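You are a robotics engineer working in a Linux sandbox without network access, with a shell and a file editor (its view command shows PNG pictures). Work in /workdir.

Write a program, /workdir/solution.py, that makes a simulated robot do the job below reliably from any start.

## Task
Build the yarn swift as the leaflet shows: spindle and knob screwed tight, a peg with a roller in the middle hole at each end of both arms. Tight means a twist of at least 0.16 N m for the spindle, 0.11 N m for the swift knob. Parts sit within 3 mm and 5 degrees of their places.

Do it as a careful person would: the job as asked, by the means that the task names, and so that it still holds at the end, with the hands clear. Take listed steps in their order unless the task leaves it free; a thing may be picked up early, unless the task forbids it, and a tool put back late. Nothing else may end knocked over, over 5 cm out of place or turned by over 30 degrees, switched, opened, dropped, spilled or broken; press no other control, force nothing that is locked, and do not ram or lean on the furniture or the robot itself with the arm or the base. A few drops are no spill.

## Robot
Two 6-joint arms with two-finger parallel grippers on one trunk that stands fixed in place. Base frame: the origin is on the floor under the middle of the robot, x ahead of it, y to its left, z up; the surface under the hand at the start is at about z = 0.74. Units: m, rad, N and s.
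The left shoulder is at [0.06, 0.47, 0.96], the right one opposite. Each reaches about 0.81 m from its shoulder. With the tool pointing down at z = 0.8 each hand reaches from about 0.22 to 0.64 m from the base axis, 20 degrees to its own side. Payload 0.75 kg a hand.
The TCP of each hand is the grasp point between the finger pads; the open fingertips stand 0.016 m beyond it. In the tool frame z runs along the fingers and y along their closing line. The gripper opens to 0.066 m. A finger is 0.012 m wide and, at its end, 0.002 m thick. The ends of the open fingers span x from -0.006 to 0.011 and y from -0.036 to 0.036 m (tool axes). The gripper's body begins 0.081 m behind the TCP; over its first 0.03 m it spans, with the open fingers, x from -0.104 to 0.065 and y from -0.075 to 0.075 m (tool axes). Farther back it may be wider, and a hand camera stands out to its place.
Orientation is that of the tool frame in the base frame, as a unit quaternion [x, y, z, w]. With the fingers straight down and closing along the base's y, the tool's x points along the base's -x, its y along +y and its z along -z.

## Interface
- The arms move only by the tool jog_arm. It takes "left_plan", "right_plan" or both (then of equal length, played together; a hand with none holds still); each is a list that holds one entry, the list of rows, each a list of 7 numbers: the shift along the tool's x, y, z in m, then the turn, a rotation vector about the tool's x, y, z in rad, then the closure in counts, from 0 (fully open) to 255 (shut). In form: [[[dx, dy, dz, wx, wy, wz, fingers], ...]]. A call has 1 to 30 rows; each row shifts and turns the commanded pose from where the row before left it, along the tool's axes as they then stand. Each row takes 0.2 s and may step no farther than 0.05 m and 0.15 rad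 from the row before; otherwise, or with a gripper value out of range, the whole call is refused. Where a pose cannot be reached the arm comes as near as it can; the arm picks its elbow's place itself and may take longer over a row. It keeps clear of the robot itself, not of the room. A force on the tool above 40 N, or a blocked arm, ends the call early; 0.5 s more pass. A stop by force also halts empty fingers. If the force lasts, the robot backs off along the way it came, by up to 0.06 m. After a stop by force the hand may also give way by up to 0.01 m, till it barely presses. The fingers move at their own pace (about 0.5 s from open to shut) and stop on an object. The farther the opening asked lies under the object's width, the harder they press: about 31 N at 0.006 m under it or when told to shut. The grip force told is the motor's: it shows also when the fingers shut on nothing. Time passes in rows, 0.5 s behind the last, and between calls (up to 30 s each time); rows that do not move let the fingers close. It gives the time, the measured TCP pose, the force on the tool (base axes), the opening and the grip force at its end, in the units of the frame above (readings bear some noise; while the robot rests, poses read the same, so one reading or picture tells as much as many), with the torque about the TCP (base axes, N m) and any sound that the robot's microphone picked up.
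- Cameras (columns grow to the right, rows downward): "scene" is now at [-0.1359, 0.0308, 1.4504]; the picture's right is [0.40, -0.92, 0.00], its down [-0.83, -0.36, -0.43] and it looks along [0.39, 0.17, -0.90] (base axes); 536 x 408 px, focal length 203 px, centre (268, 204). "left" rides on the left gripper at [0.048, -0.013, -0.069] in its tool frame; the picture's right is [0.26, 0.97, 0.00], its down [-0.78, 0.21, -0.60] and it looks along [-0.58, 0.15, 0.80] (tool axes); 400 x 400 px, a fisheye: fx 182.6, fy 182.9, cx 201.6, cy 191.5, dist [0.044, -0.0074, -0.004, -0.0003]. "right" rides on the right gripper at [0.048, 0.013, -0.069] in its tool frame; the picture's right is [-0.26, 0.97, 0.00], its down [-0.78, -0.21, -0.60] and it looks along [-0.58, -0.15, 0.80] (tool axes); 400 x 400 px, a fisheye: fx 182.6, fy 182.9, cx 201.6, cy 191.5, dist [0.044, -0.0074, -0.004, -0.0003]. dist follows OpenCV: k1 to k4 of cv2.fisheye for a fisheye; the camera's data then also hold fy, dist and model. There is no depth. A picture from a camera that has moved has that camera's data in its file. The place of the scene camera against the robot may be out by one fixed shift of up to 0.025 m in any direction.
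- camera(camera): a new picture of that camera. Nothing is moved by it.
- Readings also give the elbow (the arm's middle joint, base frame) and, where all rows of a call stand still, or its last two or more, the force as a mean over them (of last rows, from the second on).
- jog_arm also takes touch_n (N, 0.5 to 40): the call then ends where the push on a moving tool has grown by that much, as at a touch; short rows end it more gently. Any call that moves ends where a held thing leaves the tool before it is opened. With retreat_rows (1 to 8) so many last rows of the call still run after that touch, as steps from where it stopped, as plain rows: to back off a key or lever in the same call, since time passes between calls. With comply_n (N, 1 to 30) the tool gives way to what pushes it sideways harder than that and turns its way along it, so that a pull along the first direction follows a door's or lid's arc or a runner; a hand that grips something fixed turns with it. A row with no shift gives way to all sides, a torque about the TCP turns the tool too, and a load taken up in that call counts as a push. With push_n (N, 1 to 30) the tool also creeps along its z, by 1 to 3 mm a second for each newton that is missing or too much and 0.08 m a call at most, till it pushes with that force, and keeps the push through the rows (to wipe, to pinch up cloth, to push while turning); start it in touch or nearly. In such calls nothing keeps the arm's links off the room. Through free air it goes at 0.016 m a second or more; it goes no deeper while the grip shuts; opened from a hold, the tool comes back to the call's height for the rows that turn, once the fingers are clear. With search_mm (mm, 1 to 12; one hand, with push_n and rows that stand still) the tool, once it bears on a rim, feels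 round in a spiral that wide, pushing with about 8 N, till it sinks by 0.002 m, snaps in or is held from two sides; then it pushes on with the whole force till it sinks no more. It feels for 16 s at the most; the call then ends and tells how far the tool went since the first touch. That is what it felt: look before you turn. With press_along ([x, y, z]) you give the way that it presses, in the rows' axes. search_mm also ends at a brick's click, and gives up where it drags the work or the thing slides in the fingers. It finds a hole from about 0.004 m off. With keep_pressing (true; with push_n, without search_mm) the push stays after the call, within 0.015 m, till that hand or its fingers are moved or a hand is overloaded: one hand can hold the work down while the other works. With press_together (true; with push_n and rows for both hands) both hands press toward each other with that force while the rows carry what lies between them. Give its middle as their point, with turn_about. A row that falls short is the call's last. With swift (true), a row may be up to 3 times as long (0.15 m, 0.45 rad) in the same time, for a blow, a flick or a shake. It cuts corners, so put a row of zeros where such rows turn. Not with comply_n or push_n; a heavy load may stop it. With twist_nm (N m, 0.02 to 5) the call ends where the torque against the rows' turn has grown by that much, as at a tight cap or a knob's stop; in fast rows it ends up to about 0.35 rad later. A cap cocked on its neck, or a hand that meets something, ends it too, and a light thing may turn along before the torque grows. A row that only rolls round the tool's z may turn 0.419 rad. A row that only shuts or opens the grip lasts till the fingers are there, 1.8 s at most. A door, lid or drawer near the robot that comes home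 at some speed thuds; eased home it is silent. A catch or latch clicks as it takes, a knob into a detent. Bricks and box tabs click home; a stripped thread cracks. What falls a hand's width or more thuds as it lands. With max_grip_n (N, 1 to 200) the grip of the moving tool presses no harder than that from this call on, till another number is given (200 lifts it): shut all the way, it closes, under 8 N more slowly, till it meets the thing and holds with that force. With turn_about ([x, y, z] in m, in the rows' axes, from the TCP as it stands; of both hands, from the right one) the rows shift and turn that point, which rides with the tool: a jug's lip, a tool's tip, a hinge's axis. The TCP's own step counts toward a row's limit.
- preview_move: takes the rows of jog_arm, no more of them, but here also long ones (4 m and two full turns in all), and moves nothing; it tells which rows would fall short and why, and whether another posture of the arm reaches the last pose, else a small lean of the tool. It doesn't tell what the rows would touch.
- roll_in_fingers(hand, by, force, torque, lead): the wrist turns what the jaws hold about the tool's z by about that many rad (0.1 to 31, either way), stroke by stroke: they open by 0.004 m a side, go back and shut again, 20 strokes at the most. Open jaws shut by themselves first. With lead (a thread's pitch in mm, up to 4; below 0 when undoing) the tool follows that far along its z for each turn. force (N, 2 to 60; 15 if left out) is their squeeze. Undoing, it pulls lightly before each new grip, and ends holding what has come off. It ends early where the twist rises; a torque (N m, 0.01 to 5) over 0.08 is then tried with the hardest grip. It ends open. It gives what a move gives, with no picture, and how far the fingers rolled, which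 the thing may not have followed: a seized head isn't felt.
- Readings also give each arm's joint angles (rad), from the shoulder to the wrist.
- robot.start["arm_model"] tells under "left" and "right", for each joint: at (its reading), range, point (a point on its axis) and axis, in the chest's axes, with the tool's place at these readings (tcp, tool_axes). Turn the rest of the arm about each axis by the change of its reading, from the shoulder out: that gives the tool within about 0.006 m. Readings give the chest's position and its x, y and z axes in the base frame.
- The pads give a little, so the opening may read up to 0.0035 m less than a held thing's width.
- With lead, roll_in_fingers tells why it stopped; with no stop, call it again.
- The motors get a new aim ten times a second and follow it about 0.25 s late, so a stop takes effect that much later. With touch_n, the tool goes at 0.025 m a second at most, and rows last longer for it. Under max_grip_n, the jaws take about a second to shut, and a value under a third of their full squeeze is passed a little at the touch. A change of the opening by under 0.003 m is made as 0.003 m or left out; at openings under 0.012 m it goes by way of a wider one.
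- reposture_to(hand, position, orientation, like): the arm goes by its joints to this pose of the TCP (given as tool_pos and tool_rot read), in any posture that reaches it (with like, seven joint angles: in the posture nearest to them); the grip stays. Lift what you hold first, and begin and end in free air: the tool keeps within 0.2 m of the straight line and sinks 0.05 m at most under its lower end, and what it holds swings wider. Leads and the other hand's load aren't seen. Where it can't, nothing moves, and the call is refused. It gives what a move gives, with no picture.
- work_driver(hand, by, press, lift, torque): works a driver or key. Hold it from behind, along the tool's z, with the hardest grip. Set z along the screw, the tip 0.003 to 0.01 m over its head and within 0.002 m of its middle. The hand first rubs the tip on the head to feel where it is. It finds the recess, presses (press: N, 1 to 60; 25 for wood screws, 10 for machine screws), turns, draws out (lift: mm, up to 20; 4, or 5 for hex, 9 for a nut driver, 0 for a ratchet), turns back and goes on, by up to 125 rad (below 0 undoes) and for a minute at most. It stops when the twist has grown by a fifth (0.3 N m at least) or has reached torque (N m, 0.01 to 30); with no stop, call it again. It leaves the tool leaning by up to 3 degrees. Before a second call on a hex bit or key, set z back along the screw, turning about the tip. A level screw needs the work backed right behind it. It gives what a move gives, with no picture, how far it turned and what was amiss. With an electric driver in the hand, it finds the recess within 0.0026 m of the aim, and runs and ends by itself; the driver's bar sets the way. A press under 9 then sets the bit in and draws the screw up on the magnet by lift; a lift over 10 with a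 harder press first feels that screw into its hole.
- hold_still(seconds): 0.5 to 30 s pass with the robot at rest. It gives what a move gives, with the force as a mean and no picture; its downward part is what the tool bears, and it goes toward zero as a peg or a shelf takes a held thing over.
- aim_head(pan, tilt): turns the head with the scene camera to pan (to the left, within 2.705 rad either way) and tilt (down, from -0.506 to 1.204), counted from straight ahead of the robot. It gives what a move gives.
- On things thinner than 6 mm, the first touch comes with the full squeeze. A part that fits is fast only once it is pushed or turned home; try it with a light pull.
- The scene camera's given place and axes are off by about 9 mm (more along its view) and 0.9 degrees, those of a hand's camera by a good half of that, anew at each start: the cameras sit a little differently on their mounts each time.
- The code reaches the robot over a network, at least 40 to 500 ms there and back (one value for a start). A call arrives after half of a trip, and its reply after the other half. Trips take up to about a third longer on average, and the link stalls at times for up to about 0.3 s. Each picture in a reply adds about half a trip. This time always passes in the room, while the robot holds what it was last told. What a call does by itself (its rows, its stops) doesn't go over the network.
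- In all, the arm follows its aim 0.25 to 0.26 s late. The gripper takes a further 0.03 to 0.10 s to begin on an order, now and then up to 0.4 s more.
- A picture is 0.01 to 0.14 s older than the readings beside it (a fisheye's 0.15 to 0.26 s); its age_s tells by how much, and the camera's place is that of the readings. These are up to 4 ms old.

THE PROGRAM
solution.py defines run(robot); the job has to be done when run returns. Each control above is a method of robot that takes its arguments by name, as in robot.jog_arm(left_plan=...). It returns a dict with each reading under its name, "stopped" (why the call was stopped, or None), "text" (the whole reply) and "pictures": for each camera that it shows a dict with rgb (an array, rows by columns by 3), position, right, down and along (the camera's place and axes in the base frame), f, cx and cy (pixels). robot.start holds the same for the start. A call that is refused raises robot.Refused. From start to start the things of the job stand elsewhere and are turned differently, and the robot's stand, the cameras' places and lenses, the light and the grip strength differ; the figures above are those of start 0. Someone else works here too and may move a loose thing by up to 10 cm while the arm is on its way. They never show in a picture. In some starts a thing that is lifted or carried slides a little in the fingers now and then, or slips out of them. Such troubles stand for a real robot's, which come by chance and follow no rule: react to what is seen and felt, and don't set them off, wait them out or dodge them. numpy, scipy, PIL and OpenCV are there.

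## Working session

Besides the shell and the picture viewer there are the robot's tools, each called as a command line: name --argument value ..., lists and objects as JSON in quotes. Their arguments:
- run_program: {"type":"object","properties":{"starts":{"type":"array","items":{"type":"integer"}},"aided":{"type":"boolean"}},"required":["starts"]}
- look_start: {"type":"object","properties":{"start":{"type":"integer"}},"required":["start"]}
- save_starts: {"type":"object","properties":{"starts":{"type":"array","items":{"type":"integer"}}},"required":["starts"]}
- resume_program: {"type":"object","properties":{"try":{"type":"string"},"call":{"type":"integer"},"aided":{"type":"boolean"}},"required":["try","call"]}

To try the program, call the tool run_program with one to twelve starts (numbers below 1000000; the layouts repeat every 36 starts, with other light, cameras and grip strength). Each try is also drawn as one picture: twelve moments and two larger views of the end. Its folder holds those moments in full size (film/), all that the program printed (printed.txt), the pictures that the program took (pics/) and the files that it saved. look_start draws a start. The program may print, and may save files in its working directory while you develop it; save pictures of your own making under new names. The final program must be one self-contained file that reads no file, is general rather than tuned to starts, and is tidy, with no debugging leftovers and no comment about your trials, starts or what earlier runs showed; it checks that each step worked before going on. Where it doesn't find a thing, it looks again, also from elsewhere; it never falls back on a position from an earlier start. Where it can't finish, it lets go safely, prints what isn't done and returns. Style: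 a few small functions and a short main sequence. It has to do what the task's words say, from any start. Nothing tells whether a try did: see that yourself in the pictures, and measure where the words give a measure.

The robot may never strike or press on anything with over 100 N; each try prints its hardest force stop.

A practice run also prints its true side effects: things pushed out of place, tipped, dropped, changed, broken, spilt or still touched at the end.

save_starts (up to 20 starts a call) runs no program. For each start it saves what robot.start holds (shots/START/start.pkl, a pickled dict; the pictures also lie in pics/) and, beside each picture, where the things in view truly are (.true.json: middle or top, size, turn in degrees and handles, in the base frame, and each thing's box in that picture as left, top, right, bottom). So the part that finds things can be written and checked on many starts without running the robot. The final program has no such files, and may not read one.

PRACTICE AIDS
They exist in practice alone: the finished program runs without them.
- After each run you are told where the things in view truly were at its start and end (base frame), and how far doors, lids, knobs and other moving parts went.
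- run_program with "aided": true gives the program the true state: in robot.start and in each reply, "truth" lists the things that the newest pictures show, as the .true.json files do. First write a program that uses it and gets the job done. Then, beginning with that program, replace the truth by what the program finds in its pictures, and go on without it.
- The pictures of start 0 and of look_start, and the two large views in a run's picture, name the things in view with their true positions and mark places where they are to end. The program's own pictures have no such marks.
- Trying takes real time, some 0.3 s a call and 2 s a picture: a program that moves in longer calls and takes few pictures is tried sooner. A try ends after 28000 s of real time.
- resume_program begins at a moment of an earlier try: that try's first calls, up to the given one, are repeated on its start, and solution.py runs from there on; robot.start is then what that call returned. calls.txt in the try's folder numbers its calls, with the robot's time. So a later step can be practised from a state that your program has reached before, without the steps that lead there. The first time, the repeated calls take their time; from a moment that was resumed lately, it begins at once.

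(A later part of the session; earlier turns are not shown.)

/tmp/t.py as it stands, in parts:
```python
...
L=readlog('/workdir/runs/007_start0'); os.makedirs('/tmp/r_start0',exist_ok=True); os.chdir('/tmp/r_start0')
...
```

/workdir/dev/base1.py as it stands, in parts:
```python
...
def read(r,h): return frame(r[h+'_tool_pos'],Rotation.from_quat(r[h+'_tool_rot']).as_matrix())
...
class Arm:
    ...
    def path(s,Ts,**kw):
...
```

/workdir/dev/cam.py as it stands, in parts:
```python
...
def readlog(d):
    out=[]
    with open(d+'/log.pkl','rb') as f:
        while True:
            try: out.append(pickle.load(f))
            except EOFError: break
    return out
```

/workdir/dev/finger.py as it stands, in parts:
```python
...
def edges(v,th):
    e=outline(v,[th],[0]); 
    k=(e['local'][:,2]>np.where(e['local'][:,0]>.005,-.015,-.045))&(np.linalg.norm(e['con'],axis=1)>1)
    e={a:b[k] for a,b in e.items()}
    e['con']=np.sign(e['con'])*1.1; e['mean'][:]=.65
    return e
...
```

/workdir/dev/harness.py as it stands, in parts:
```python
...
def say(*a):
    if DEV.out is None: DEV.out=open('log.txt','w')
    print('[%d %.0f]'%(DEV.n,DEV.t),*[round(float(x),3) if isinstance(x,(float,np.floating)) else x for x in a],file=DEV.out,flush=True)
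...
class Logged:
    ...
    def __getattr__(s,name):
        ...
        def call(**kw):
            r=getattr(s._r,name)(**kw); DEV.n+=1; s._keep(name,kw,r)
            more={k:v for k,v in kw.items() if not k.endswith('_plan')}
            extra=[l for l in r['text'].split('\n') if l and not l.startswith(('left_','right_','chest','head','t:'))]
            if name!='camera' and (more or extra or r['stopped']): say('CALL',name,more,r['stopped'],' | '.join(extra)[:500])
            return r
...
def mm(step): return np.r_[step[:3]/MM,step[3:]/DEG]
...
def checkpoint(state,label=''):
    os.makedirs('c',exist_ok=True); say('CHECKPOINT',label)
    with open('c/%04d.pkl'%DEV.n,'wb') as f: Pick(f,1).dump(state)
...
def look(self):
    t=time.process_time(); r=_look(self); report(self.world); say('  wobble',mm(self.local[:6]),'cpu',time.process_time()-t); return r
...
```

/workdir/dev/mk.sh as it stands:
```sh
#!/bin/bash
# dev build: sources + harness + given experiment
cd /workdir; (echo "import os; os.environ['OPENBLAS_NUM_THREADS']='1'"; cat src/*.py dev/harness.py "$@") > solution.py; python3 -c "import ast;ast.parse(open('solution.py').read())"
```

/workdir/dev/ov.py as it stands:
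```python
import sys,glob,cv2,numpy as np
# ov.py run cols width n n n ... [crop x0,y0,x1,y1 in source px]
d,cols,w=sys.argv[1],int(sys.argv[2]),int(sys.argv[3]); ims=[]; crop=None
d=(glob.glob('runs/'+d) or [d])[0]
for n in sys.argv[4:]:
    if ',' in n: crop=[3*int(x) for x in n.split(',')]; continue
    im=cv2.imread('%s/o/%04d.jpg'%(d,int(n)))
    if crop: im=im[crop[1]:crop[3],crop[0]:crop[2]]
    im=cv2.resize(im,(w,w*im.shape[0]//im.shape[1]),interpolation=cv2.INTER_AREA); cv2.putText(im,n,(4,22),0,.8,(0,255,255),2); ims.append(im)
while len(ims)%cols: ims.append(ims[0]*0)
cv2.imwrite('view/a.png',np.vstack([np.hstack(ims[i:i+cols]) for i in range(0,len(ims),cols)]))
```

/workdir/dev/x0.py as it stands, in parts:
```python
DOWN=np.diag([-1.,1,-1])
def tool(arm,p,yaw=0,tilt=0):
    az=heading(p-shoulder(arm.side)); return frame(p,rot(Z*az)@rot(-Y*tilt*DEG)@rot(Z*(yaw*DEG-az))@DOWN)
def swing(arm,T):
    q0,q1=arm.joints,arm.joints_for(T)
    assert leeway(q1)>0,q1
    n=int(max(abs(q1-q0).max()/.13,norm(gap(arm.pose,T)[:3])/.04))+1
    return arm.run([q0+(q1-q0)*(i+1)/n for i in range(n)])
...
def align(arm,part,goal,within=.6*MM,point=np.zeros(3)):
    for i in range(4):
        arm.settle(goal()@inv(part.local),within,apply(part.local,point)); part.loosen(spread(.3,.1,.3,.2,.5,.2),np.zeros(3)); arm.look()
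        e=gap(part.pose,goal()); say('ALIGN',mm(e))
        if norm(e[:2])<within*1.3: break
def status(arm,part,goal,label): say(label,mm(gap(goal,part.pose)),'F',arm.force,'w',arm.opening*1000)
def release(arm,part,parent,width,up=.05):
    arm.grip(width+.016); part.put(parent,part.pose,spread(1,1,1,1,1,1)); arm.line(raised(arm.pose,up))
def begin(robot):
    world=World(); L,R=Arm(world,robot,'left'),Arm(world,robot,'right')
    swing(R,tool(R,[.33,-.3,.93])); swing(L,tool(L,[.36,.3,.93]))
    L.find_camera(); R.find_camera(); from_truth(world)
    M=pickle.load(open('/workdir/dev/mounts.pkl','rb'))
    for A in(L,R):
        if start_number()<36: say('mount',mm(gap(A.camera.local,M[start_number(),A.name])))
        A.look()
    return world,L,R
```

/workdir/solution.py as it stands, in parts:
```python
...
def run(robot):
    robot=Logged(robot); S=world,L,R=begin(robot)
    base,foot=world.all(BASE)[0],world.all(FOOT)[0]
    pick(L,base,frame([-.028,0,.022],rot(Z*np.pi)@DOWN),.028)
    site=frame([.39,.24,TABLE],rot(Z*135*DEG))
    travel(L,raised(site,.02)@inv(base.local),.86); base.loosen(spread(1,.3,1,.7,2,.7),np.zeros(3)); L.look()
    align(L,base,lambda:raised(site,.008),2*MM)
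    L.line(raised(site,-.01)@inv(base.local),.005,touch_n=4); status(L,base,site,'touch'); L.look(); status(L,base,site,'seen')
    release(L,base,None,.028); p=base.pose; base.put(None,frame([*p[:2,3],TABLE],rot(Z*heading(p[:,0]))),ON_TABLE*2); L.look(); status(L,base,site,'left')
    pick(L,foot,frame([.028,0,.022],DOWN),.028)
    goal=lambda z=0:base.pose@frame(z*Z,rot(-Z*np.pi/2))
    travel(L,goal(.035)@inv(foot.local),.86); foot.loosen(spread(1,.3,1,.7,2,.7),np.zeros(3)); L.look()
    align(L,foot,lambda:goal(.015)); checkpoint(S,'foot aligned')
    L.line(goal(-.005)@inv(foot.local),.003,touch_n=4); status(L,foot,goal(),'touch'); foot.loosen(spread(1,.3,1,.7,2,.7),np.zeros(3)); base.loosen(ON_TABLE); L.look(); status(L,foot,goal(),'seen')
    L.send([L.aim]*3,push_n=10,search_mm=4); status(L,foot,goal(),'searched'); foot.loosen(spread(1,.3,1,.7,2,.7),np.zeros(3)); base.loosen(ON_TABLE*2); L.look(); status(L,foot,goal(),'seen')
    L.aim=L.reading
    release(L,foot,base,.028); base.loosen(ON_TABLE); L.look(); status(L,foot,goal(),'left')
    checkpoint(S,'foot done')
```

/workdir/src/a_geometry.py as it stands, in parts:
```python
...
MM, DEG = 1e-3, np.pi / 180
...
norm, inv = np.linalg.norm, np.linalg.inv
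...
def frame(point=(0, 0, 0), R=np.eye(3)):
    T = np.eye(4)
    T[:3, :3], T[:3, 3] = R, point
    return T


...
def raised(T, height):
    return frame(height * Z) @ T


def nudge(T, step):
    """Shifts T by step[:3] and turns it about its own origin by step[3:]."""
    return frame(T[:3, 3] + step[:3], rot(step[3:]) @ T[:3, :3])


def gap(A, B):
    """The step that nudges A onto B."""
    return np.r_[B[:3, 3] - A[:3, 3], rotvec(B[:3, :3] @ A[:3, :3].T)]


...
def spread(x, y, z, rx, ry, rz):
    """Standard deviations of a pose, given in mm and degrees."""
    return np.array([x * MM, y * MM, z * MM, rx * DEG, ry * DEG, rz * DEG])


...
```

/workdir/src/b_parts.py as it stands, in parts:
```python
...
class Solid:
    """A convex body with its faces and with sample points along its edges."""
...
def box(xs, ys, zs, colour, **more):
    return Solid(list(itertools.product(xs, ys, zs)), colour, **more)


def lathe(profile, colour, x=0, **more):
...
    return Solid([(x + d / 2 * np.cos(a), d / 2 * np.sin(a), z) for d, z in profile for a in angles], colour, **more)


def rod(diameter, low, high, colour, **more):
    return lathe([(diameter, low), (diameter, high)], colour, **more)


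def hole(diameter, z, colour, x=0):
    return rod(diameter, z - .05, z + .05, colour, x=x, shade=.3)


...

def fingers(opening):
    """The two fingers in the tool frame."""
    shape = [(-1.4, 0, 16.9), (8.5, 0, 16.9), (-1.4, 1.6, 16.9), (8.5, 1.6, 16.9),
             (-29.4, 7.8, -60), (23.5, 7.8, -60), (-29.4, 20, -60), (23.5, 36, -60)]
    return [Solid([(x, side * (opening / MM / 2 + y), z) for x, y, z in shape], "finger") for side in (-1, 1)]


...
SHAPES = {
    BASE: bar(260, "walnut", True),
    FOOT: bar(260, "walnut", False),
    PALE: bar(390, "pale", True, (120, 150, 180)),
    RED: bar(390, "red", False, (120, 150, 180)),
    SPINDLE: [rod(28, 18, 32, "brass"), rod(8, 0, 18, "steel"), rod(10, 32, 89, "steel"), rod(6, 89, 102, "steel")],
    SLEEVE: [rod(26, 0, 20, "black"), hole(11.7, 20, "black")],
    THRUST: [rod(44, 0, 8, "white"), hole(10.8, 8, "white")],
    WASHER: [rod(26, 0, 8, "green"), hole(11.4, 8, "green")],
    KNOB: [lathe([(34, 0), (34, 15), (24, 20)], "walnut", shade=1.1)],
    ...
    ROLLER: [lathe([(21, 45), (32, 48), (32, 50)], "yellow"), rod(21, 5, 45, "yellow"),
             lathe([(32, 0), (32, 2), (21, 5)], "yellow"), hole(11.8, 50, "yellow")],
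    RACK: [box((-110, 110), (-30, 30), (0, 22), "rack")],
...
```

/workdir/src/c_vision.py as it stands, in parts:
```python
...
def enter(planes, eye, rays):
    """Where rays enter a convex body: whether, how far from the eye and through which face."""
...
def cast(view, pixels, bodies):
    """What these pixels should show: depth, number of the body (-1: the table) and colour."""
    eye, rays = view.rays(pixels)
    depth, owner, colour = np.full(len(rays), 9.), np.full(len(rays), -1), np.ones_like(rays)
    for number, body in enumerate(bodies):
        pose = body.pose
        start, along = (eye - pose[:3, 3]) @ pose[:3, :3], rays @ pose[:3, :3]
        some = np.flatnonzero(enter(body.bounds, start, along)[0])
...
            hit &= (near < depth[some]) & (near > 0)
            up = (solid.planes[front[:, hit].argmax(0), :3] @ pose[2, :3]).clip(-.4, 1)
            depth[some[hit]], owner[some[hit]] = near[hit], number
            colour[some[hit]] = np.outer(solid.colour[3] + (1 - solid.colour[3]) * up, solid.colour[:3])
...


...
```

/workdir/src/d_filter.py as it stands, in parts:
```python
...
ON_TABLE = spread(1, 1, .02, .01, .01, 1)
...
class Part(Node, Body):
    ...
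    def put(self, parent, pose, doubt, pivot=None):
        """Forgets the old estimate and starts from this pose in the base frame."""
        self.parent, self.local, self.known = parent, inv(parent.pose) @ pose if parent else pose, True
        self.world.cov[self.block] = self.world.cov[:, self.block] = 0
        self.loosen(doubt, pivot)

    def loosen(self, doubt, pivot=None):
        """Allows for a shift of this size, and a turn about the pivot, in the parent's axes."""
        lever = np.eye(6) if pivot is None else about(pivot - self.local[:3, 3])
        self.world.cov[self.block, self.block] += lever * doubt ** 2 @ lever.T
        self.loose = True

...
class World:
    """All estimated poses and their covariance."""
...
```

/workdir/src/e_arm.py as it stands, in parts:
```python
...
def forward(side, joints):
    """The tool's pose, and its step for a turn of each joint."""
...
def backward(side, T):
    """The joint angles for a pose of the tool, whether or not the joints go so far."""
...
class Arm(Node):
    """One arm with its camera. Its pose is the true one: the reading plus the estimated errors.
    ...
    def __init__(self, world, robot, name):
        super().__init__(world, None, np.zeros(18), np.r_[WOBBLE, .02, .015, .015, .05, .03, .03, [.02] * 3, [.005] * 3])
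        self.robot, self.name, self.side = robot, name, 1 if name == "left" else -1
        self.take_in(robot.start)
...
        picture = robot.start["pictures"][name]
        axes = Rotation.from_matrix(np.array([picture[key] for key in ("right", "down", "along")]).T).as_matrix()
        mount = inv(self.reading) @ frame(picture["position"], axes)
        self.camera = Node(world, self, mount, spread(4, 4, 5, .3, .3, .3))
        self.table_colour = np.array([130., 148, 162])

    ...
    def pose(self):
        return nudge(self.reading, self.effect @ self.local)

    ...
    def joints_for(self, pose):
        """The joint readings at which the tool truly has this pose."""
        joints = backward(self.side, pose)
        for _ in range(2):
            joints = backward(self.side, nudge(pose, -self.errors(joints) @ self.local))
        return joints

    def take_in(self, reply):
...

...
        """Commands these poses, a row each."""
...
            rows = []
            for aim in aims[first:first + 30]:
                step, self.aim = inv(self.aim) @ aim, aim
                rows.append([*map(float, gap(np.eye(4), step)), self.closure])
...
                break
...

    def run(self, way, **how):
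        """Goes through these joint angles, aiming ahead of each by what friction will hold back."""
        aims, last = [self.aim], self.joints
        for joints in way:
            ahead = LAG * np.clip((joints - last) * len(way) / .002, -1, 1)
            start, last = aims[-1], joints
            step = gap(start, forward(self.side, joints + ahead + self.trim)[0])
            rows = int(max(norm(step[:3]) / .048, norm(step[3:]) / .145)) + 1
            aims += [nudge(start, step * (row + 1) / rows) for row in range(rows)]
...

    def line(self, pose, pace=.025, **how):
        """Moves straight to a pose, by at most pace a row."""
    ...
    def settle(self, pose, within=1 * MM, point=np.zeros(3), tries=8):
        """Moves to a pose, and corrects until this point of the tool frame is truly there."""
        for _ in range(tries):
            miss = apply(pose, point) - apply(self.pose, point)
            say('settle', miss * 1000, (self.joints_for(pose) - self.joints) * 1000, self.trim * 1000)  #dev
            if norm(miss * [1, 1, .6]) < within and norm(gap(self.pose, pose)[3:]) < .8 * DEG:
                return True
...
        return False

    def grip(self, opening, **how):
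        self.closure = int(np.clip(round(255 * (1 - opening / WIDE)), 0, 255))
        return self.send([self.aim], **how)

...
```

View /workdir/view/a.png

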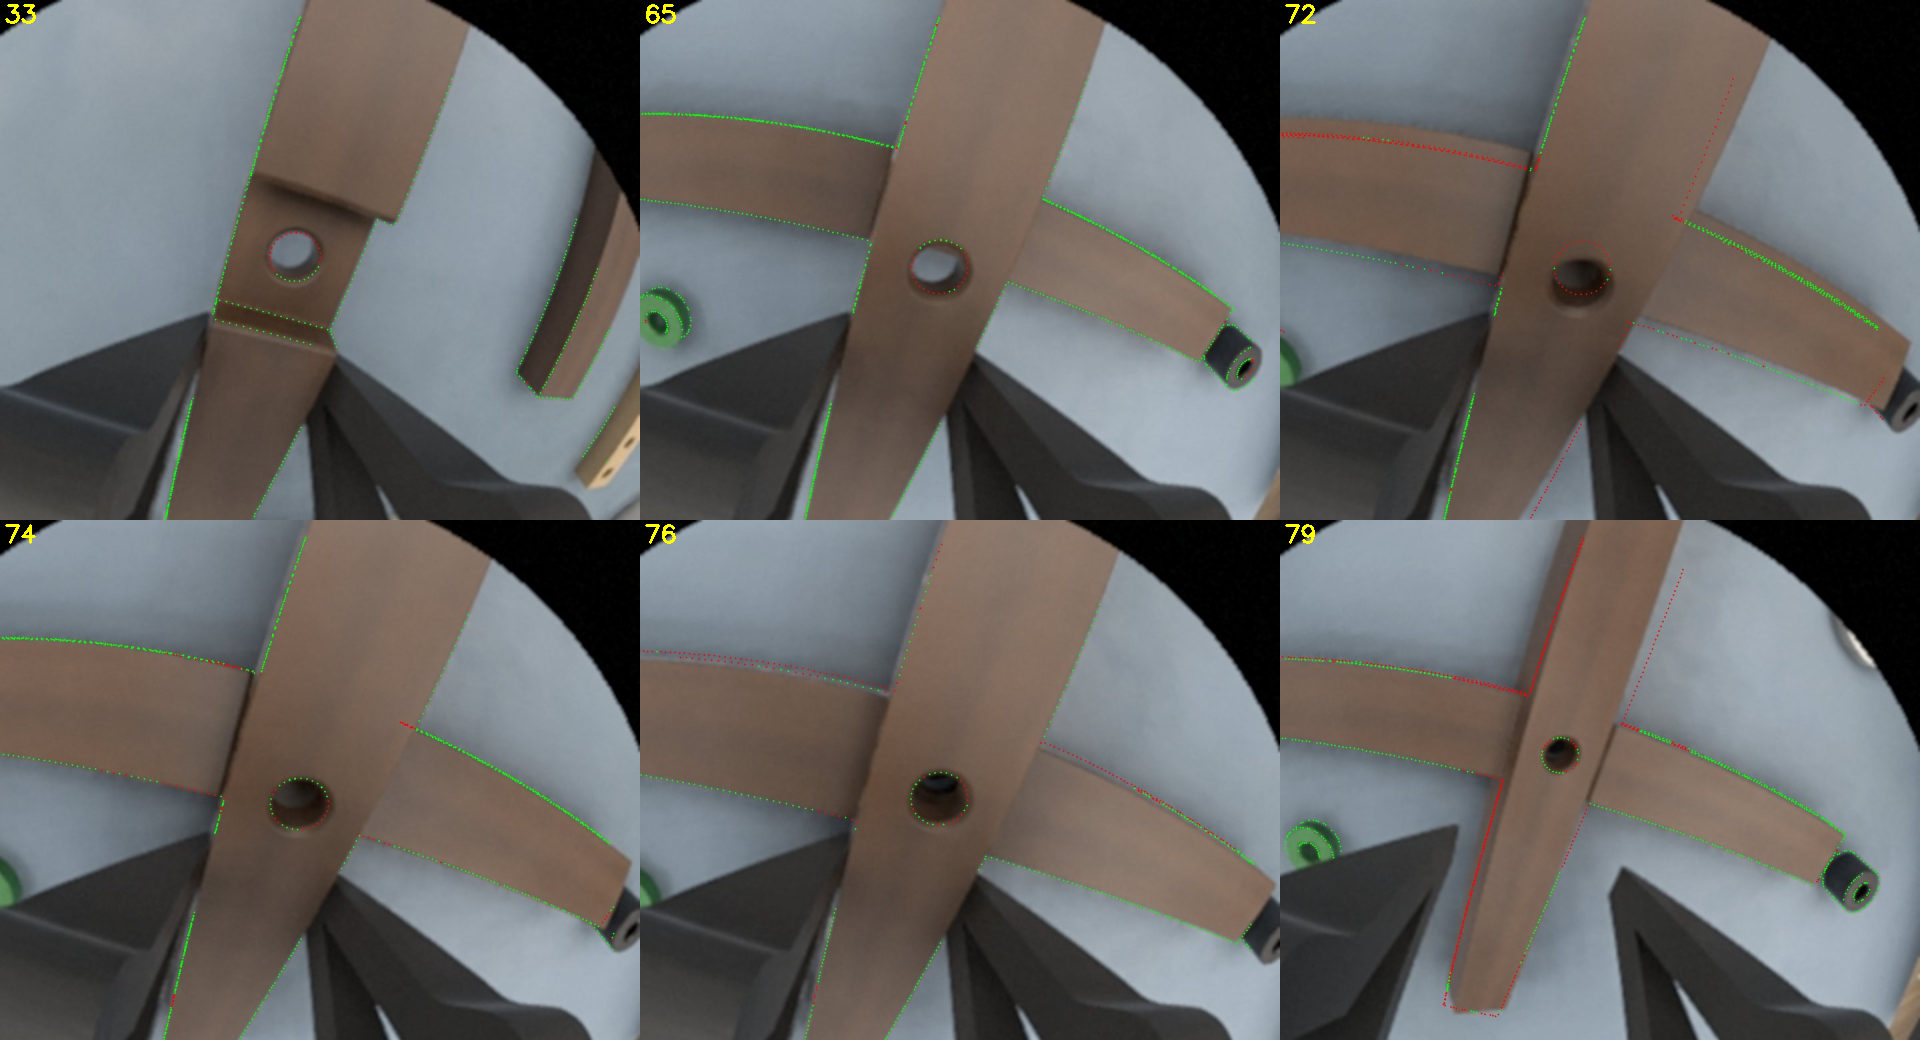

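```bash
cd /workdir; cat > dev/ed.py <<'E'
def sub(f,a,b,n=1):
    s=open(f).read(); assert s.count(a)>=1,(f,a); assert n==0 or s.count(a)==n,(f,a,s.count(a)); open(f,'w').write(s.replace(a,b))
def between(f,a,b,new):
    s=open(f).read(); i=s.index(a); j=s.index(b,i+1) if b else len(s); open(f,'w').write(s[:i]+new+s[j:])
E
python3 - <<'E'
import sys; sys.path.insert(0,'dev')
from ed import *
f='src/b_parts.py'
between(f,'def hole(','def fingers(','''class Bore(Solid):
    """An upright hole, between the inner rims of its chamfers."""

    def __init__(self, diameter, low, high, colour, x=0, through=True):
        super().__init__(circles([(diameter, low), (diameter, high)], x), colour, shade=.33)
        self.radius, self.ends, self.through = diameter / 2 * MM, np.array([(x, 0, low), (x, 0, high)]) * MM, through
        heights = self.edges[:, 0, 2] / MM
        rims = (heights > high - .01) | (heights < low + .01) & through
        self.edges, self.long = self.edges[rims], self.long[rims]
        self.edges[:, 2], self.edges[:, 3] = Z, -Z


def bar(length, colour, notch_up, bore, peg_holes=()):
    def level(z):
        return z if notch_up else 20 - z

    end = length / 2
    cheek = [(14.3, 10), (14.3, 18.5), (15.8, 20), (end, 20), (end, 10)]
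    return [box((-end, end), (-14, 14), (level(0), 10), colour),
            *[Solid([(side * x, y, level(z)) for x, z in cheek for y in (-14, 14)], colour) for side in (-1, 1)],
            Bore(bore, *sorted((level(1), level(9))), colour),
            *[Bore(10.4, 5, 19, colour, side * x, through=False) for x in peg_holes for side in (-1, 1)]]


''')
between(f,'def lathe(','def rod(','''def circles(profile, x=0):
    angles = np.arange(32) * np.pi / 16
    return [(x + d / 2 * np.cos(a), d / 2 * np.sin(a), z) for d, z in profile for a in angles]


def lathe(profile, colour, **more):
    """A round body from (diameter, height) pairs."""
    return Solid(circles(profile), colour, **more)


''')
sub(f,'"walnut", True)','"walnut", True, 10.6)'); sub(f,'"walnut", False)','"walnut", False, 10.6)')
sub(f,'True, (120','True, 10.8, (120'); sub(f,'False, (120','False, 10.8, (120')
sub(f,'hole(11.7, 20, "black")','Bore(11, 1, 19, "black")'); sub(f,'hole(10.8, 8, "white")','Bore(11, 1, 7, "white")'); sub(f,'hole(11.4, 8, "green")','Bore(11, 1, 7, "green")'); sub(f,'hole(11.8, 50, "yellow")','Bore(11, 1, 49, "yellow")')
f='src/c_vision.py'
between(f,'        for solid in body.solids if len(some) else ():','    return depth, owner, colour','''        for solid in body.solids[::-1]:  # its bores come first, and take their rays from the rest
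            if not len(some):
                break
            if isinstance(solid, Bore):
                reach = (solid.ends[:, 2:] - start[2]) / along[some, 2]
                within = norm(start + reach[..., None] * along[some] - solid.ends[:, None], axis=2) < solid.radius + .1 * MM
                hit, near = within[1] & ~(within[0] & solid.through), reach[0]
                up, tested, some = np.ones(len(some)), some, some[~within[1]]
            else:
                hit, near, front = enter(solid.planes, start, along[some])
                up, tested = (solid.planes[:, :3] @ pose[2, :3])[front.argmax(0)].clip(-.4, 1), some
            hit &= (near < depth[tested]) & (near > 0)
            depth[tested[hit]], owner[tested[hit]] = near[hit], number
            colour[tested[hit]] = np.outer(solid.colour[3] + (1 - solid.colour[3]) * up[hit], solid.colour[:3])
''')
f='src/e_arm.py'
sub(f,'self.aim, self.trim, self.closure, self.looked_at = self.reading, np.zeros(6), 0, self.joints','self.aim, self.closure, self.looked_at = self.reading, 0, self.joints')
sub(f,' + ahead + self.trim)',' + ahead)')
sub(f,'''            self.line(pose)
            self.trim = (self.trim + .4 * (self.joints_for(pose) - self.joints)).clip(-.03, .03)
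''','''            self.line(pose)
''')
sub(f,", self.trim * 1000)",")")
sub(f,'''        return self.send(aims[1:], **how)
''','''        reply = self.send(aims[1:], **how)
        if not how and not reply["stopped"]:  # what is still amiss is in part an error of the remembered aim
            self.aim = nudge(self.aim, .4 * gap(forward(self.side, last)[0], self.reading))
        return reply
''')
between(f,'    def send(','    def run(','''    def send(self, aims, **how):
        """Commands these poses, a row each, and keeps track of where the robot is aiming."""
        for first in range(0, len(aims), 30):
            poses = [self.aim, *aims[first:first + 30]]
            rows = [[*gap(np.eye(4), inv(a) @ b).tolist(), self.closure] for a, b in zip(poses, poses[1:])]
            reply = self.take_in(self.robot.jog_arm(**{self.name + "_plan": [rows]}, **how))
            self.aim = poses[-1]
            if reply["stopped"] and "on the row's line" in reply["stopped"]:
                passed = [nudge(a, gap(a, b) * share) for a, b in zip(poses, poses[1:]) for share in np.linspace(0, 1, 9)]
                self.aim = min(passed, key=lambda pose: norm((pose - self.reading)[:3, 3]))
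            elif reply["stopped"] or "push_n" in how:
                self.aim = self.reading
            if reply["stopped"]:
                break
        return reply

    def reposture(self, pose):
        """Goes to a pose in free air; after that the robot's aim is known exactly."""
        turn = Rotation.from_matrix(pose[:3, :3]).as_quat().tolist()
        like = np.insert(backward(self.side, pose), 2, 0).tolist()
        self.take_in(self.robot.reposture_to(hand=self.name, position=pose[:3, 3].tolist(), orientation=turn, like=like))
        self.aim = pose

''')
sub('dev/harness.py',"('left_','right_','chest','head','t:')","('left_','right_','chest','head','t:','left joints','right joints','stopped')")
sub('dev/x0.py',"swing(R,tool(R,[.33,-.3,.93])); swing(L,tool(L,[.36,.3,.93]))","R.reposture(tool(R,[.33,-.3,.93])); L.reposture(tool(L,[.36,.3,.93]))")
between('/tmp/x.py',"    align(L,foot,lambda:goal(.015))",None,'''    align(L,foot,lambda:goal(.026)); checkpoint(S,'foot aligned')
    L.line(goal(-.005)@inv(foot.local),.003,touch_n=4); status(L,foot,goal(),'touch'); foot.loosen(spread(1,.3,1,.7,2,.7),np.zeros(3)); base.loosen(ON_TABLE); L.look(); status(L,foot,goal(),'seen')
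    L.send([L.aim]*8,push_n=8); status(L,foot,goal(),'pushed'); foot.loosen(spread(1,.3,1,.7,2,.7),np.zeros(3)); base.loosen(ON_TABLE*2); L.look(); status(L,foot,goal(),'seen')
    release(L,foot,base,.028,.035); base.loosen(ON_TABLE); foot.loosen(spread(1,1,3,2,2,1)); L.look(); status(L,foot,goal(),'left')
    L.grip(.014); P=goal()@frame([0,0,.037],DOWN); L.settle(raised(P,.008),2*MM)
    for f in(10,20,28):
        L.send([L.aim]*8,push_n=f); say('press',f,mm(gap(P,L.pose)),L.force)
    L.line(raised(P,.04)); L.grip(.06); base.loosen(ON_TABLE); foot.put(base,goal(),spread(.5,.5,2,1,1,1)); L.look(); status(L,foot,goal(),'pressed')
    checkpoint(S,'foot done')
''')
E
dev/mk.sh dev/x0.py /tmp/x.py; python3 /tmp/t.py; grep SEEN /tmp/r_start0/log.txt | cut -c1-220 | sed -n '14,18p'
```

```text
(<__main__.World object at 0x7f5632dbbd90>, {'left': <__main__.Arm object at 0x7f5632dbbed0>, 'right': <__main__.Arm object at 0x7f5632dd7100>})
[17 0] SEEN base:151/0.90 foot:88/0.90 pale:135/0.82 red:49/0.97 spindle:45/0.65 washer:53/0.90 peg:27/1.00 block:181/0.63
[18 0] SEEN spindle:42/0.66 peg:17/1.00 block:229/0.89 peg:31/1.00 peg:34/0.89 peg:34/0.64
[19 0] SEEN base:275/0.54 foot:248/0.67 pale:148/0.91 red:41/1.00
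[20 0] SEEN foot:171/0.53 pale:323/0.89 red:245/1.00
[21 0] SEEN foot:166/0.56 pale:387/0.95 red:416/0.97
```

run_program --starts '[0]' --aided true

```text
start 0: the program ran to its end; ended at 87 s after 96 calls; force stops 0; side effects: none; picture: runs/010_start0/film.png
truly, at the start (base frame, m): swift base middle [0.488, 0.389, 0.75], turned 161.0 degrees; cross foot middle [0.429, 0.539, 0.75], turned -8.0 degrees; riser sleeve middle [0.276, 0.362, 0.75], turned -16.0 degrees; thrust washer middle [0.237, 0.238, 0.744], turned -136.0 degrees; pale arm middle [0.458, 0.647, 0.75], turned -5.0 degrees; red arm middle [0.42, 0.776, 0.75], turned 171.0 degrees; top washer middle [0.506, 0.222, 0.744], turned 160.0 degrees; wooden peg middle [0.562, -0.017, 0.786], turned -105.0 degrees; yarn roller middle [0.253, 0.155, 0.765], turned -132.0 degrees; wooden peg middle [0.55, -0.06, 0.786], turned -105.0 degrees; yarn roller middle [0.266, 0.085, 0.765], turned -78.0 degrees; wooden peg middle [0.538, -0.103, 0.786], turned -105.0 degrees; yarn roller middle [0.268, -0.064, 0.765], turned -75.0 degrees; wooden peg middle [0.526, -0.147, 0.786], turned -105.0 degrees; yarn roller middle [0.306, -0.125, 0.765], turned 14.0 degrees; spindle middle [0.455, 0.045, 0.751], turned -1.0 degrees
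truly, at the end (base frame, m): swift base middle [0.391, 0.236, 0.75], turned 135.0 degrees; cross foot middle [0.394, 0.232, 0.756], turned 45.0 degrees; riser sleeve middle [0.276, 0.362, 0.75], turned -16.0 degrees; thrust washer middle [0.237, 0.238, 0.744], turned -136.0 degrees; pale arm middle [0.458, 0.647, 0.75], turned -5.0 degrees; red arm middle [0.42, 0.776, 0.75], turned 171.0 degrees; top washer middle [0.506, 0.222, 0.744], turned 160.0 degrees; wooden peg middle [0.562, -0.017, 0.786], turned -105.0 degrees; yarn roller middle [0.253, 0.155, 0.765], turned -132.0 degrees; wooden peg middle [0.55, -0.06, 0.786], turned -105.0 degrees; yarn roller middle [0.266, 0.085, 0.765], turned -78.0 degrees; wooden peg middle [0.538, -0.103, 0.786], turned -105.0 degrees; yarn roller middle [0.268, -0.064, 0.765], turned -75.0 degrees; wooden peg middle [0.526, -0.147, 0.786], turned -105.0 degrees; yarn roller middle [0.306, -0.125, 0.765], turned 14.0 degrees; spindle middle [0.455, 0.045, 0.751], turned -1.0 degrees
```

```bash
cd /workdir; grep -v wobble runs/010*/log.txt | cut -c1-200
```

```text
[1 2] CALL reposture_to {'hand': 'right', 'position': [0.33, -0.3, 0.93], 'orientation': [0.0, 1.0, 0.0, 0.0], 'like': [0.5619215622568152, -0.03271697324371381, 0.0, 2.05905914144475, 0.0, 1.11525048
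[2 4] CALL reposture_to {'hand': 'left', 'position': [0.36, 0.3, 0.93], 'orientation': [0.0, 1.0, 0.0, 0.0], 'like': [0.515549007458979, 0.0455862348173649, 0.0, 1.9629824959680655, -0.0, 1.1330239228
[16 13] mount [-0.2 -0.1 -0.2 -0.1  0.2  0. ]
[17 13] SEEN base:273/0.98 foot:146/0.89 pale:132/0.83 red:63/0.91 spindle:30/0.96 sleeve:66/0.90 thrust:37/1.00 washer:10/1.00
[17 13] mount [-0.3  0.2 -0.1  0.1  0.3  0.1]
[18 13] SEEN roller:120/0.93
[22 17] SEEN base:537/0.76 foot:124/1.00 pale:24/1.00
[22 17] settle [  4.8   0.3 -10.7] [ -4.2  28.1 -10.4   4.8 -27.    5. ]
[23 18] settle [3.  1.5 2.9] [-4.2 -3.5 -5.2 -0.4 -0.5  0.1]
[24 19] settle [ 1.7 -0.6  2.3] [ 0.6 -3.6 -2.4 -0.4 -1.1 -5.4]
[25 20] settle [-1.1 -0.5  0.7] [-0.1 -3.7  4.3  4.6  0.2  1.2]
[26 20] SEEN base:604/0.79 foot:106/1.00 pale:12/1.00
[26 20] settle [ -0.4  -0.5 -29.4] [  0.5  58.    8.1   1.7 -68.    1.9]
[27 21] settle [-0.3  0.  -1. ] [ 0.6  2.5 -0.7 -1.6  0.3  0.7]
[28 22] GRIP swift base 27.1 31.0 [0.8 0.3 2.6]
[29 22] SEEN base:452/0.62 foot:58/1.00
[29 22] closed [ 0.8  0.6  0.4 -0.4  0.1 -0.3] pose [-0.1  0.5 -0.5  0.4 -0.1 -0.1]
[31 24] SEEN base:499/0.62 foot:116/1.00 pale:15/1.00
[31 24] lifted [ 0.9  0.7  0.3 -1.4 -0.2 -0.3] in hand [29.4  0.5 22.2] 27.1
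[35 28] SEEN base:489/0.71 block:43/0.99
[35 28] settle [ -1.3  -1.8 -15.2] [ -0.1  37.6  -4.9  14.4 -24.8 -12.3]
[36 30] settle [ 0.2 -1.3 -0.7] [ 0.1  3.7 -4.4  6.5  1.1 -7.9]
[37 30] SEEN base:494/0.67 block:43/1.00
[37 30] ALIGN [ 0.4 -1.5 -0.3 -0.5 -0.  -0.3]
[38 32] CALL jog_arm {'touch_n': 4} stopped in row 4 (left hand): the force on the tool changed by as much as was asked; the commanded pose now lies on the row's line, as far along as the tool got 
[38 32] touch [ 0.5  1.3  0.6  0.4 -0.   0.3] F [-0.3 -0.7  5.3] w 27.1
[39 32] SEEN base:494/0.69 block:44/1.00
[39 32] seen [ 0.4  1.5  0.7  0.4 -0.   0.2] F [-0.3 -0.7  5.3] w 27.1
[42 34] SEEN base:608/0.76 washer:19/1.00 peg:36/0.97 block:72/0.99
[42 34] left [-0.2  0.9  0.   0.   0.   0.2] F [ 1.  -0.7 -1.7] w 44.2
[47 40] SEEN foot:435/0.54 pale:262/0.89 red:60/1.00
[47 40] settle [  0.4   4.8 -19.8] [ -3.9  46.2   3.7 -20.2 -50.1   9.6]
[48 41] settle [-0.7  2.2  2.1] [-3.  -7.1  3.8 -7.  -0.1  3.1]
[49 42] settle [ 1.2 -0.2  1.7] [ 4.3 -3.1 -1.9 -9.4  1.1  4.1]
[50 42] SEEN foot:569/0.49 pale:254/0.98 red:25/1.00
[50 42] settle [  1.3  -0.  -27.7] [  5.4  64.5   5.1 -13.8 -76.9   7.5]
[51 43] settle [ 0.3  0.3 -0.9] [  2.8   3.7  -3.3 -10.5   1.6   8. ]
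[52 44] GRIP cross foot 27.1 31.3 [0.3 0.3 2.9]
[53 44] SEEN foot:461/0.55 pale:158/0.97
[53 44] closed [-0.5  0.6  1.7 -2.2 -0.1  0.2] pose [ 0.9  0.7 -1.2  2.3 -0.4 -0.2]
[55 46] SEEN foot:445/0.82 pale:225/0.92 red:43/1.00
[55 46] lifted [ 0.4  0.1  1.3 -1.7 -0.2  0.1] in hand [28.6  0.7 23.3] 27.1
[59 52] SEEN base:453/0.81 foot:393/0.78 pale:74/1.00 red:19/0.98 sleeve:59/0.90 washer:52/0.89
[59 52] settle [ -0.5  -3.8 -10.4] [  1.7  29.8  -6.6  18.  -19.2  -7.7]
[60 53] settle [-0.2 -2.4  1.2] [ 2.  -0.2 -4.3  9.   3.5 -9.8]
[61 54] settle [-0.1 -2.2  0.9] [  1.6  -0.9  -1.6   8.7  -1.3 -10. ]
[62 54] settle [-0.8 -0.4 -0.5] [ 1.2 -0.3  3.4  1.5 -3.6  3.4]
[63 55] settle [-2.2  0.8 -0.6] [ 0.1 -0.8  4.8  2.1  1.2 -7. ]
[64 56] settle [ 1.  -0.   1.1] [-0.2 -0.8 -3.7 -2.7  4.3  2.5]
[65 57] settle [ 2.  -1.7  1.1] [-0.6  0.1 -4.9  4.4 -1.6  1.5]
[66 58] settle [-0.1 -0.3  0.6] [-0.7 -0.7 -0.9  3.4  2.4 -0.5]
[67 58] SEEN base:357/0.84 foot:392/0.70 pale:73/1.00 red:13/0.89 sleeve:42/0.83 washer:20/0.47
[67 58] ALIGN [-0.7 -0.9  1.8 -0.2  0.1  0.4]
[67 58] settle [-0.7 -0.9  1.8] [ 0.4 -4.3  0.5  5.1  4.5  4.1]
[68 59] settle [0.6 0.  1.6] [ 0.4 -4.8  1.3 -3.4 -0.9  1.8]
[69 59] settle [ 1.1 -1.3  1.1] [ 1.2 -3.   0.7  0.2 -5.2  4.4]
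[70 60] settle [ 1.3 -1.3  1.1] [ 0.5 -3.   0.7  1.9 -6.6 -1.9]
[71 61] settle [-1.5  0.2 -0.3] [ 0.5  1.  -0.2  2.   5.9 -1.8]
[72 62] settle [ 0.5 -0.2 -0.6] [-0.4  0.4  2.2  0.6 -7.2 -2. ]
[73 62] settle [ 0.1  0.1 -0.7] [ 0.7  0.7  1.7 -2.9 -3.9  3.4]
[74 62] SEEN base:314/0.85 foot:394/0.69 pale:78/0.99 red:12/0.84 sleeve:47/0.85 washer:23/0.56
[74 62] ALIGN [ 0.   0.  -0.1  0.1 -0.1 -0. ]
[74 62] CHECKPOINT foot aligned
[75 64] CALL jog_arm {'touch_n': 4} stopped in row 5 (left hand): the force on the tool changed by as much as was asked; the commanded pose now lies on the row's line, as far along as the tool got 
[75 64] touch [ 0.  -0.6 16.1 -0.1  0.1 -0. ] F [ 0.4 -0.3 -0.9] w 27.1
[76 64] SEEN base:347/0.53 foot:191/0.57 pale:59/0.98 red:16/0.45 sleeve:22/0.95
[76 64] seen [ 1.  -1.9 16.4 -0.4 -0.3  0. ] F [ 0.4 -0.3 -0.9] w 27.1
[77 67] CALL jog_arm {'push_n': 8} None 
[77 67] pushed [ 4.  -3.1  9.2 -0.7 -1.1 -0.1] F [-3.3  1.7 12.5] w 27.1
[78 67] SEEN base:372/0.50 foot:404/0.58 pale:47/0.97 red:17/0.31
[78 67] seen [ 4.4 -4.5 10.1 -1.2  0.  -0.6] F [-3.3  1.7 12.5] w 27.1
[81 70] SEEN base:355/0.61 foot:217/0.14 pale:100/1.00 red:36/0.72 sleeve:54/0.93 washer:28/0.67
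[81 70] left [ 3.9 -5.2 10.3 -1.4  0.2 -0.3] F [-0.7 -0.4 -2.4] w 44.2
[82 71] settle [-19.2 -19.8 -12.9] [ 72.9  31.7  -0.6 -20.9   3.2  88.5]
[83 72] settle [-3.1 -6.5  1.4] [14.6 -3.7  0.6  8.3 -3.1 -0.3]
[84 73] settle [-2.6 -5.8  1.3] [13.3 -3.9  1.4  5.8 -4.8 -6.1]
[85 74] settle [-1.4 -2.9  0.7] [ 5.6 -2.7  2.1  6.1 -3.9 -7.7]
[86 75] settle [0.7 3.4 0.4] [-5.6 -1.3  0.7 -7.1  6.4  7.3]
[87 76] settle [1.1 3.4 0.3] [-6.7 -1.1  0.7 -5.6  4.6  5.1]
[88 76] settle [0.9 1.8 0.3] [-6.7 -1.4  1.1  4.8  0.2 -6.5]
[89 77] settle [0.5 2.9 0.5] [-5.4 -1.4  0.4 -3.5  6.4 -1.3]
[91 80] CALL jog_arm {'push_n': 10} None 
[91 80] press 10 [ 0.7 -1.7  5.9 -0.3 -0.3 -0.3] [-4.9  3.1 12.5]
[92 82] CALL jog_arm {'push_n': 20} None 
[92 82] press 20 [ 1.2 -2.   5.7 -0.4 -0.5 -0.3] [-6.4  4.3 21.3]
[93 84] CALL jog_arm {'push_n': 28} None 
[93 84] press 28 [ 2.1 -2.7  5.6 -0.5 -0.8 -0.3] [-10.6   8.3  30.4]
[96 87] SEEN base:418/0.57 foot:246/0.05 pale:137/0.99 red:49/0.77 sleeve:59/0.97
[96 87] pressed [ 0.  0.  0. -0. -0. -0.] F [-0.1 -1.2 -2.8] w 59.8
[96 87] CHECKPOINT foot done
```

```bash
cd /workdir; python3 dev/ov.py '010*' 3 640 80,0,400,260 50 74 76 78 81 96; python3 - <<'E'
import sys,glob; sys.path.insert(0,'dev')
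from cam import readlog
L=readlog(glob.glob('runs/010*')[0])
for i in(53,55,59,74,75,76,77,78,79,80,81,83,90,96):
    print(i,L[i][0],[(t['centre'],t['yaw'],t['tilt']) for t in L[i][2].get('truth',[]) if t['name'] in('swift base','cross foot')])
E
```

```text
53 camera [([0.391, 0.241, 0.75], 135.0, 0), ([0.429, 0.539, 0.75], -8.0, 0)]
55 camera [([0.391, 0.241, 0.75], 135.0, 0), ([0.427, 0.539, 0.786], -8.0, 0)]
59 camera [([0.391, 0.241, 0.75], 135.0, 0), ([0.392, 0.245, 0.784], 45.0, 2)]
74 camera [([0.391, 0.241, 0.75], 135.0, 0), ([0.391, 0.241, 0.776], 45.0, 2)]
75 jog_arm [([0.39, 0.241, 0.75], 135.0, 0), ([0.391, 0.24, 0.766], 45.0, 2)]
76 camera [([0.39, 0.241, 0.75], 135.0, 0), ([0.391, 0.24, 0.766], 45.0, 2)]
77 jog_arm [([0.391, 0.242, 0.75], 135.0, 0), ([0.394, 0.239, 0.76], 45.0, 3)]
78 camera [([0.391, 0.242, 0.75], 135.0, 0), ([0.394, 0.239, 0.76], 45.0, 3)]
79 jog_arm [([0.391, 0.241, 0.75], 135.0, 0), ([0.394, 0.238, 0.755], 46.0, 23)]
80 jog_arm [([0.391, 0.241, 0.75], 135.0, 0), ([0.394, 0.238, 0.755], 46.0, 23)]
81 camera [([0.391, 0.241, 0.75], 135.0, 0), ([0.394, 0.238, 0.755], 46.0, 23)]
83 jog_arm [([0.391, 0.241, 0.75], 135.0, 0), ([0.394, 0.238, 0.755], 46.0, 23)]
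90 jog_arm [([0.39, 0.236, 0.75], 135.0, 0), ([0.393, 0.233, 0.755], 45.0, 23)]
96 camera [([0.391, 0.236, 0.75], 135.0, 0), ([0.394, 0.232, 0.756], 45.0, 24)]
```

View /workdir/view/a.png

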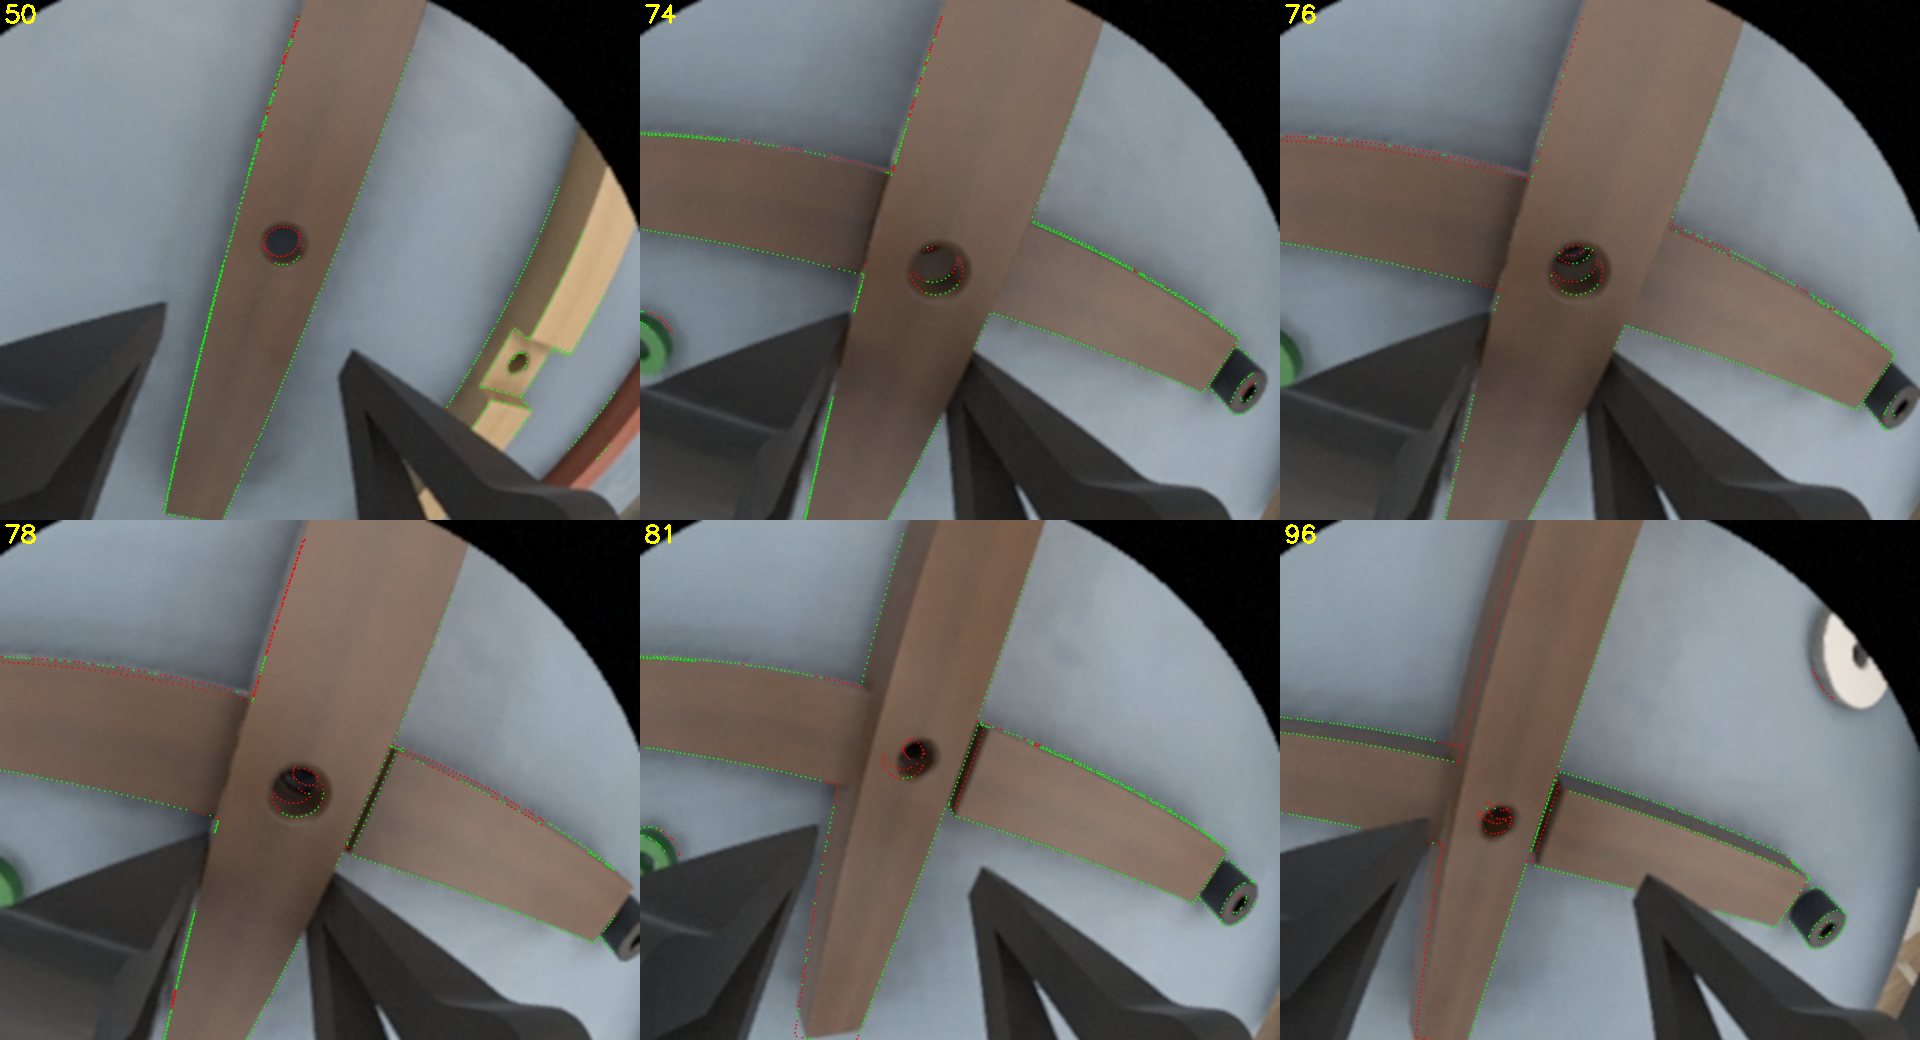

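```bash
cd /workdir; cat > /tmp/x2.py <<'E'
def run(robot):
    robot=Logged(robot); rng=np.random.default_rng(1); out={}
    world=World(); L,R=Arm(world,robot,'left'),Arm(world,robot,'right')
    R.reposture(tool(R,[.33,-.35,.95]))
    a=np.array([14,22,18,14,14,18])*1e-3
    for A,p,yaw,tilt in((L,[.4,.24,.82],20,0),(R,[.36,.08,.88],60,40)):
        T0=tool(A,p,yaw,tilt); A.reposture(raised(T0,.06)); A.send([raised(T0,.03),T0]); s=A.side
        F=lambda q:forward(s,q)[0]
        def rec(name,T): out.setdefault((A.name,name),[]).append(np.r_[A.joints-backward(s,T),A.reading[:3,3]-T[:3,3]]*1000)
        def Q(T,z): return backward(s,raised(T,z*MM))
        sg=-np.sign(Q(T0,-5)-Q(T0,5)); sg[[0,3,5]]=1,-1,1; b=a*sg
        plans={'peck':lambda T,e:[Q(T,z) for z in(20,20,10,e)],
               'peckslow':lambda T,e:[Q(T,z) for z in(20,20,*np.linspace(16,e,7))],
               'back':lambda T,e:[Q(T,18)+1.5*b]*2+[Q(T,18),Q(T,9),Q(T,e)],
               'diag':lambda T,e:[Q(T,e)+f*b for f in(2,2,1,0)],
               'diagfast':lambda T,e:[Q(T,e)+f*b for f in(2,2,0)],
               'diagslow':lambda T,e:[Q(T,e)+f*b for f in(2,2,1.6,1.2,.9,.6,.3,0)],
               'dither':lambda T,e:[Q(T,z)+f*b*(-1)**i for i,(z,f) in enumerate(zip(np.linspace(10,e,12),np.linspace(1,.3,12)))]+[Q(T,e)]}
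        for name,f in plans.items():
            for i in range(10):
                T=frame(rng.uniform(-.002,.002,3))@T0; e=0 if i%2 else -6
                A.send([F(q) for q in f(T,e)]); rec((name,e),raised(T,e*MM))
                if e==0: A.send([raised(T,-.006)]); rec((name,'on'),raised(T,-.006))
        A.send([raised(T0,.03),raised(T0,.06)]); A.reposture(tool(A,[.33,.4*s,.97]))
    pickle.dump(out,open('out.pkl','wb'))
E
dev/mk.sh dev/x0.py /tmp/x2.py
```

```text
(no output)
```

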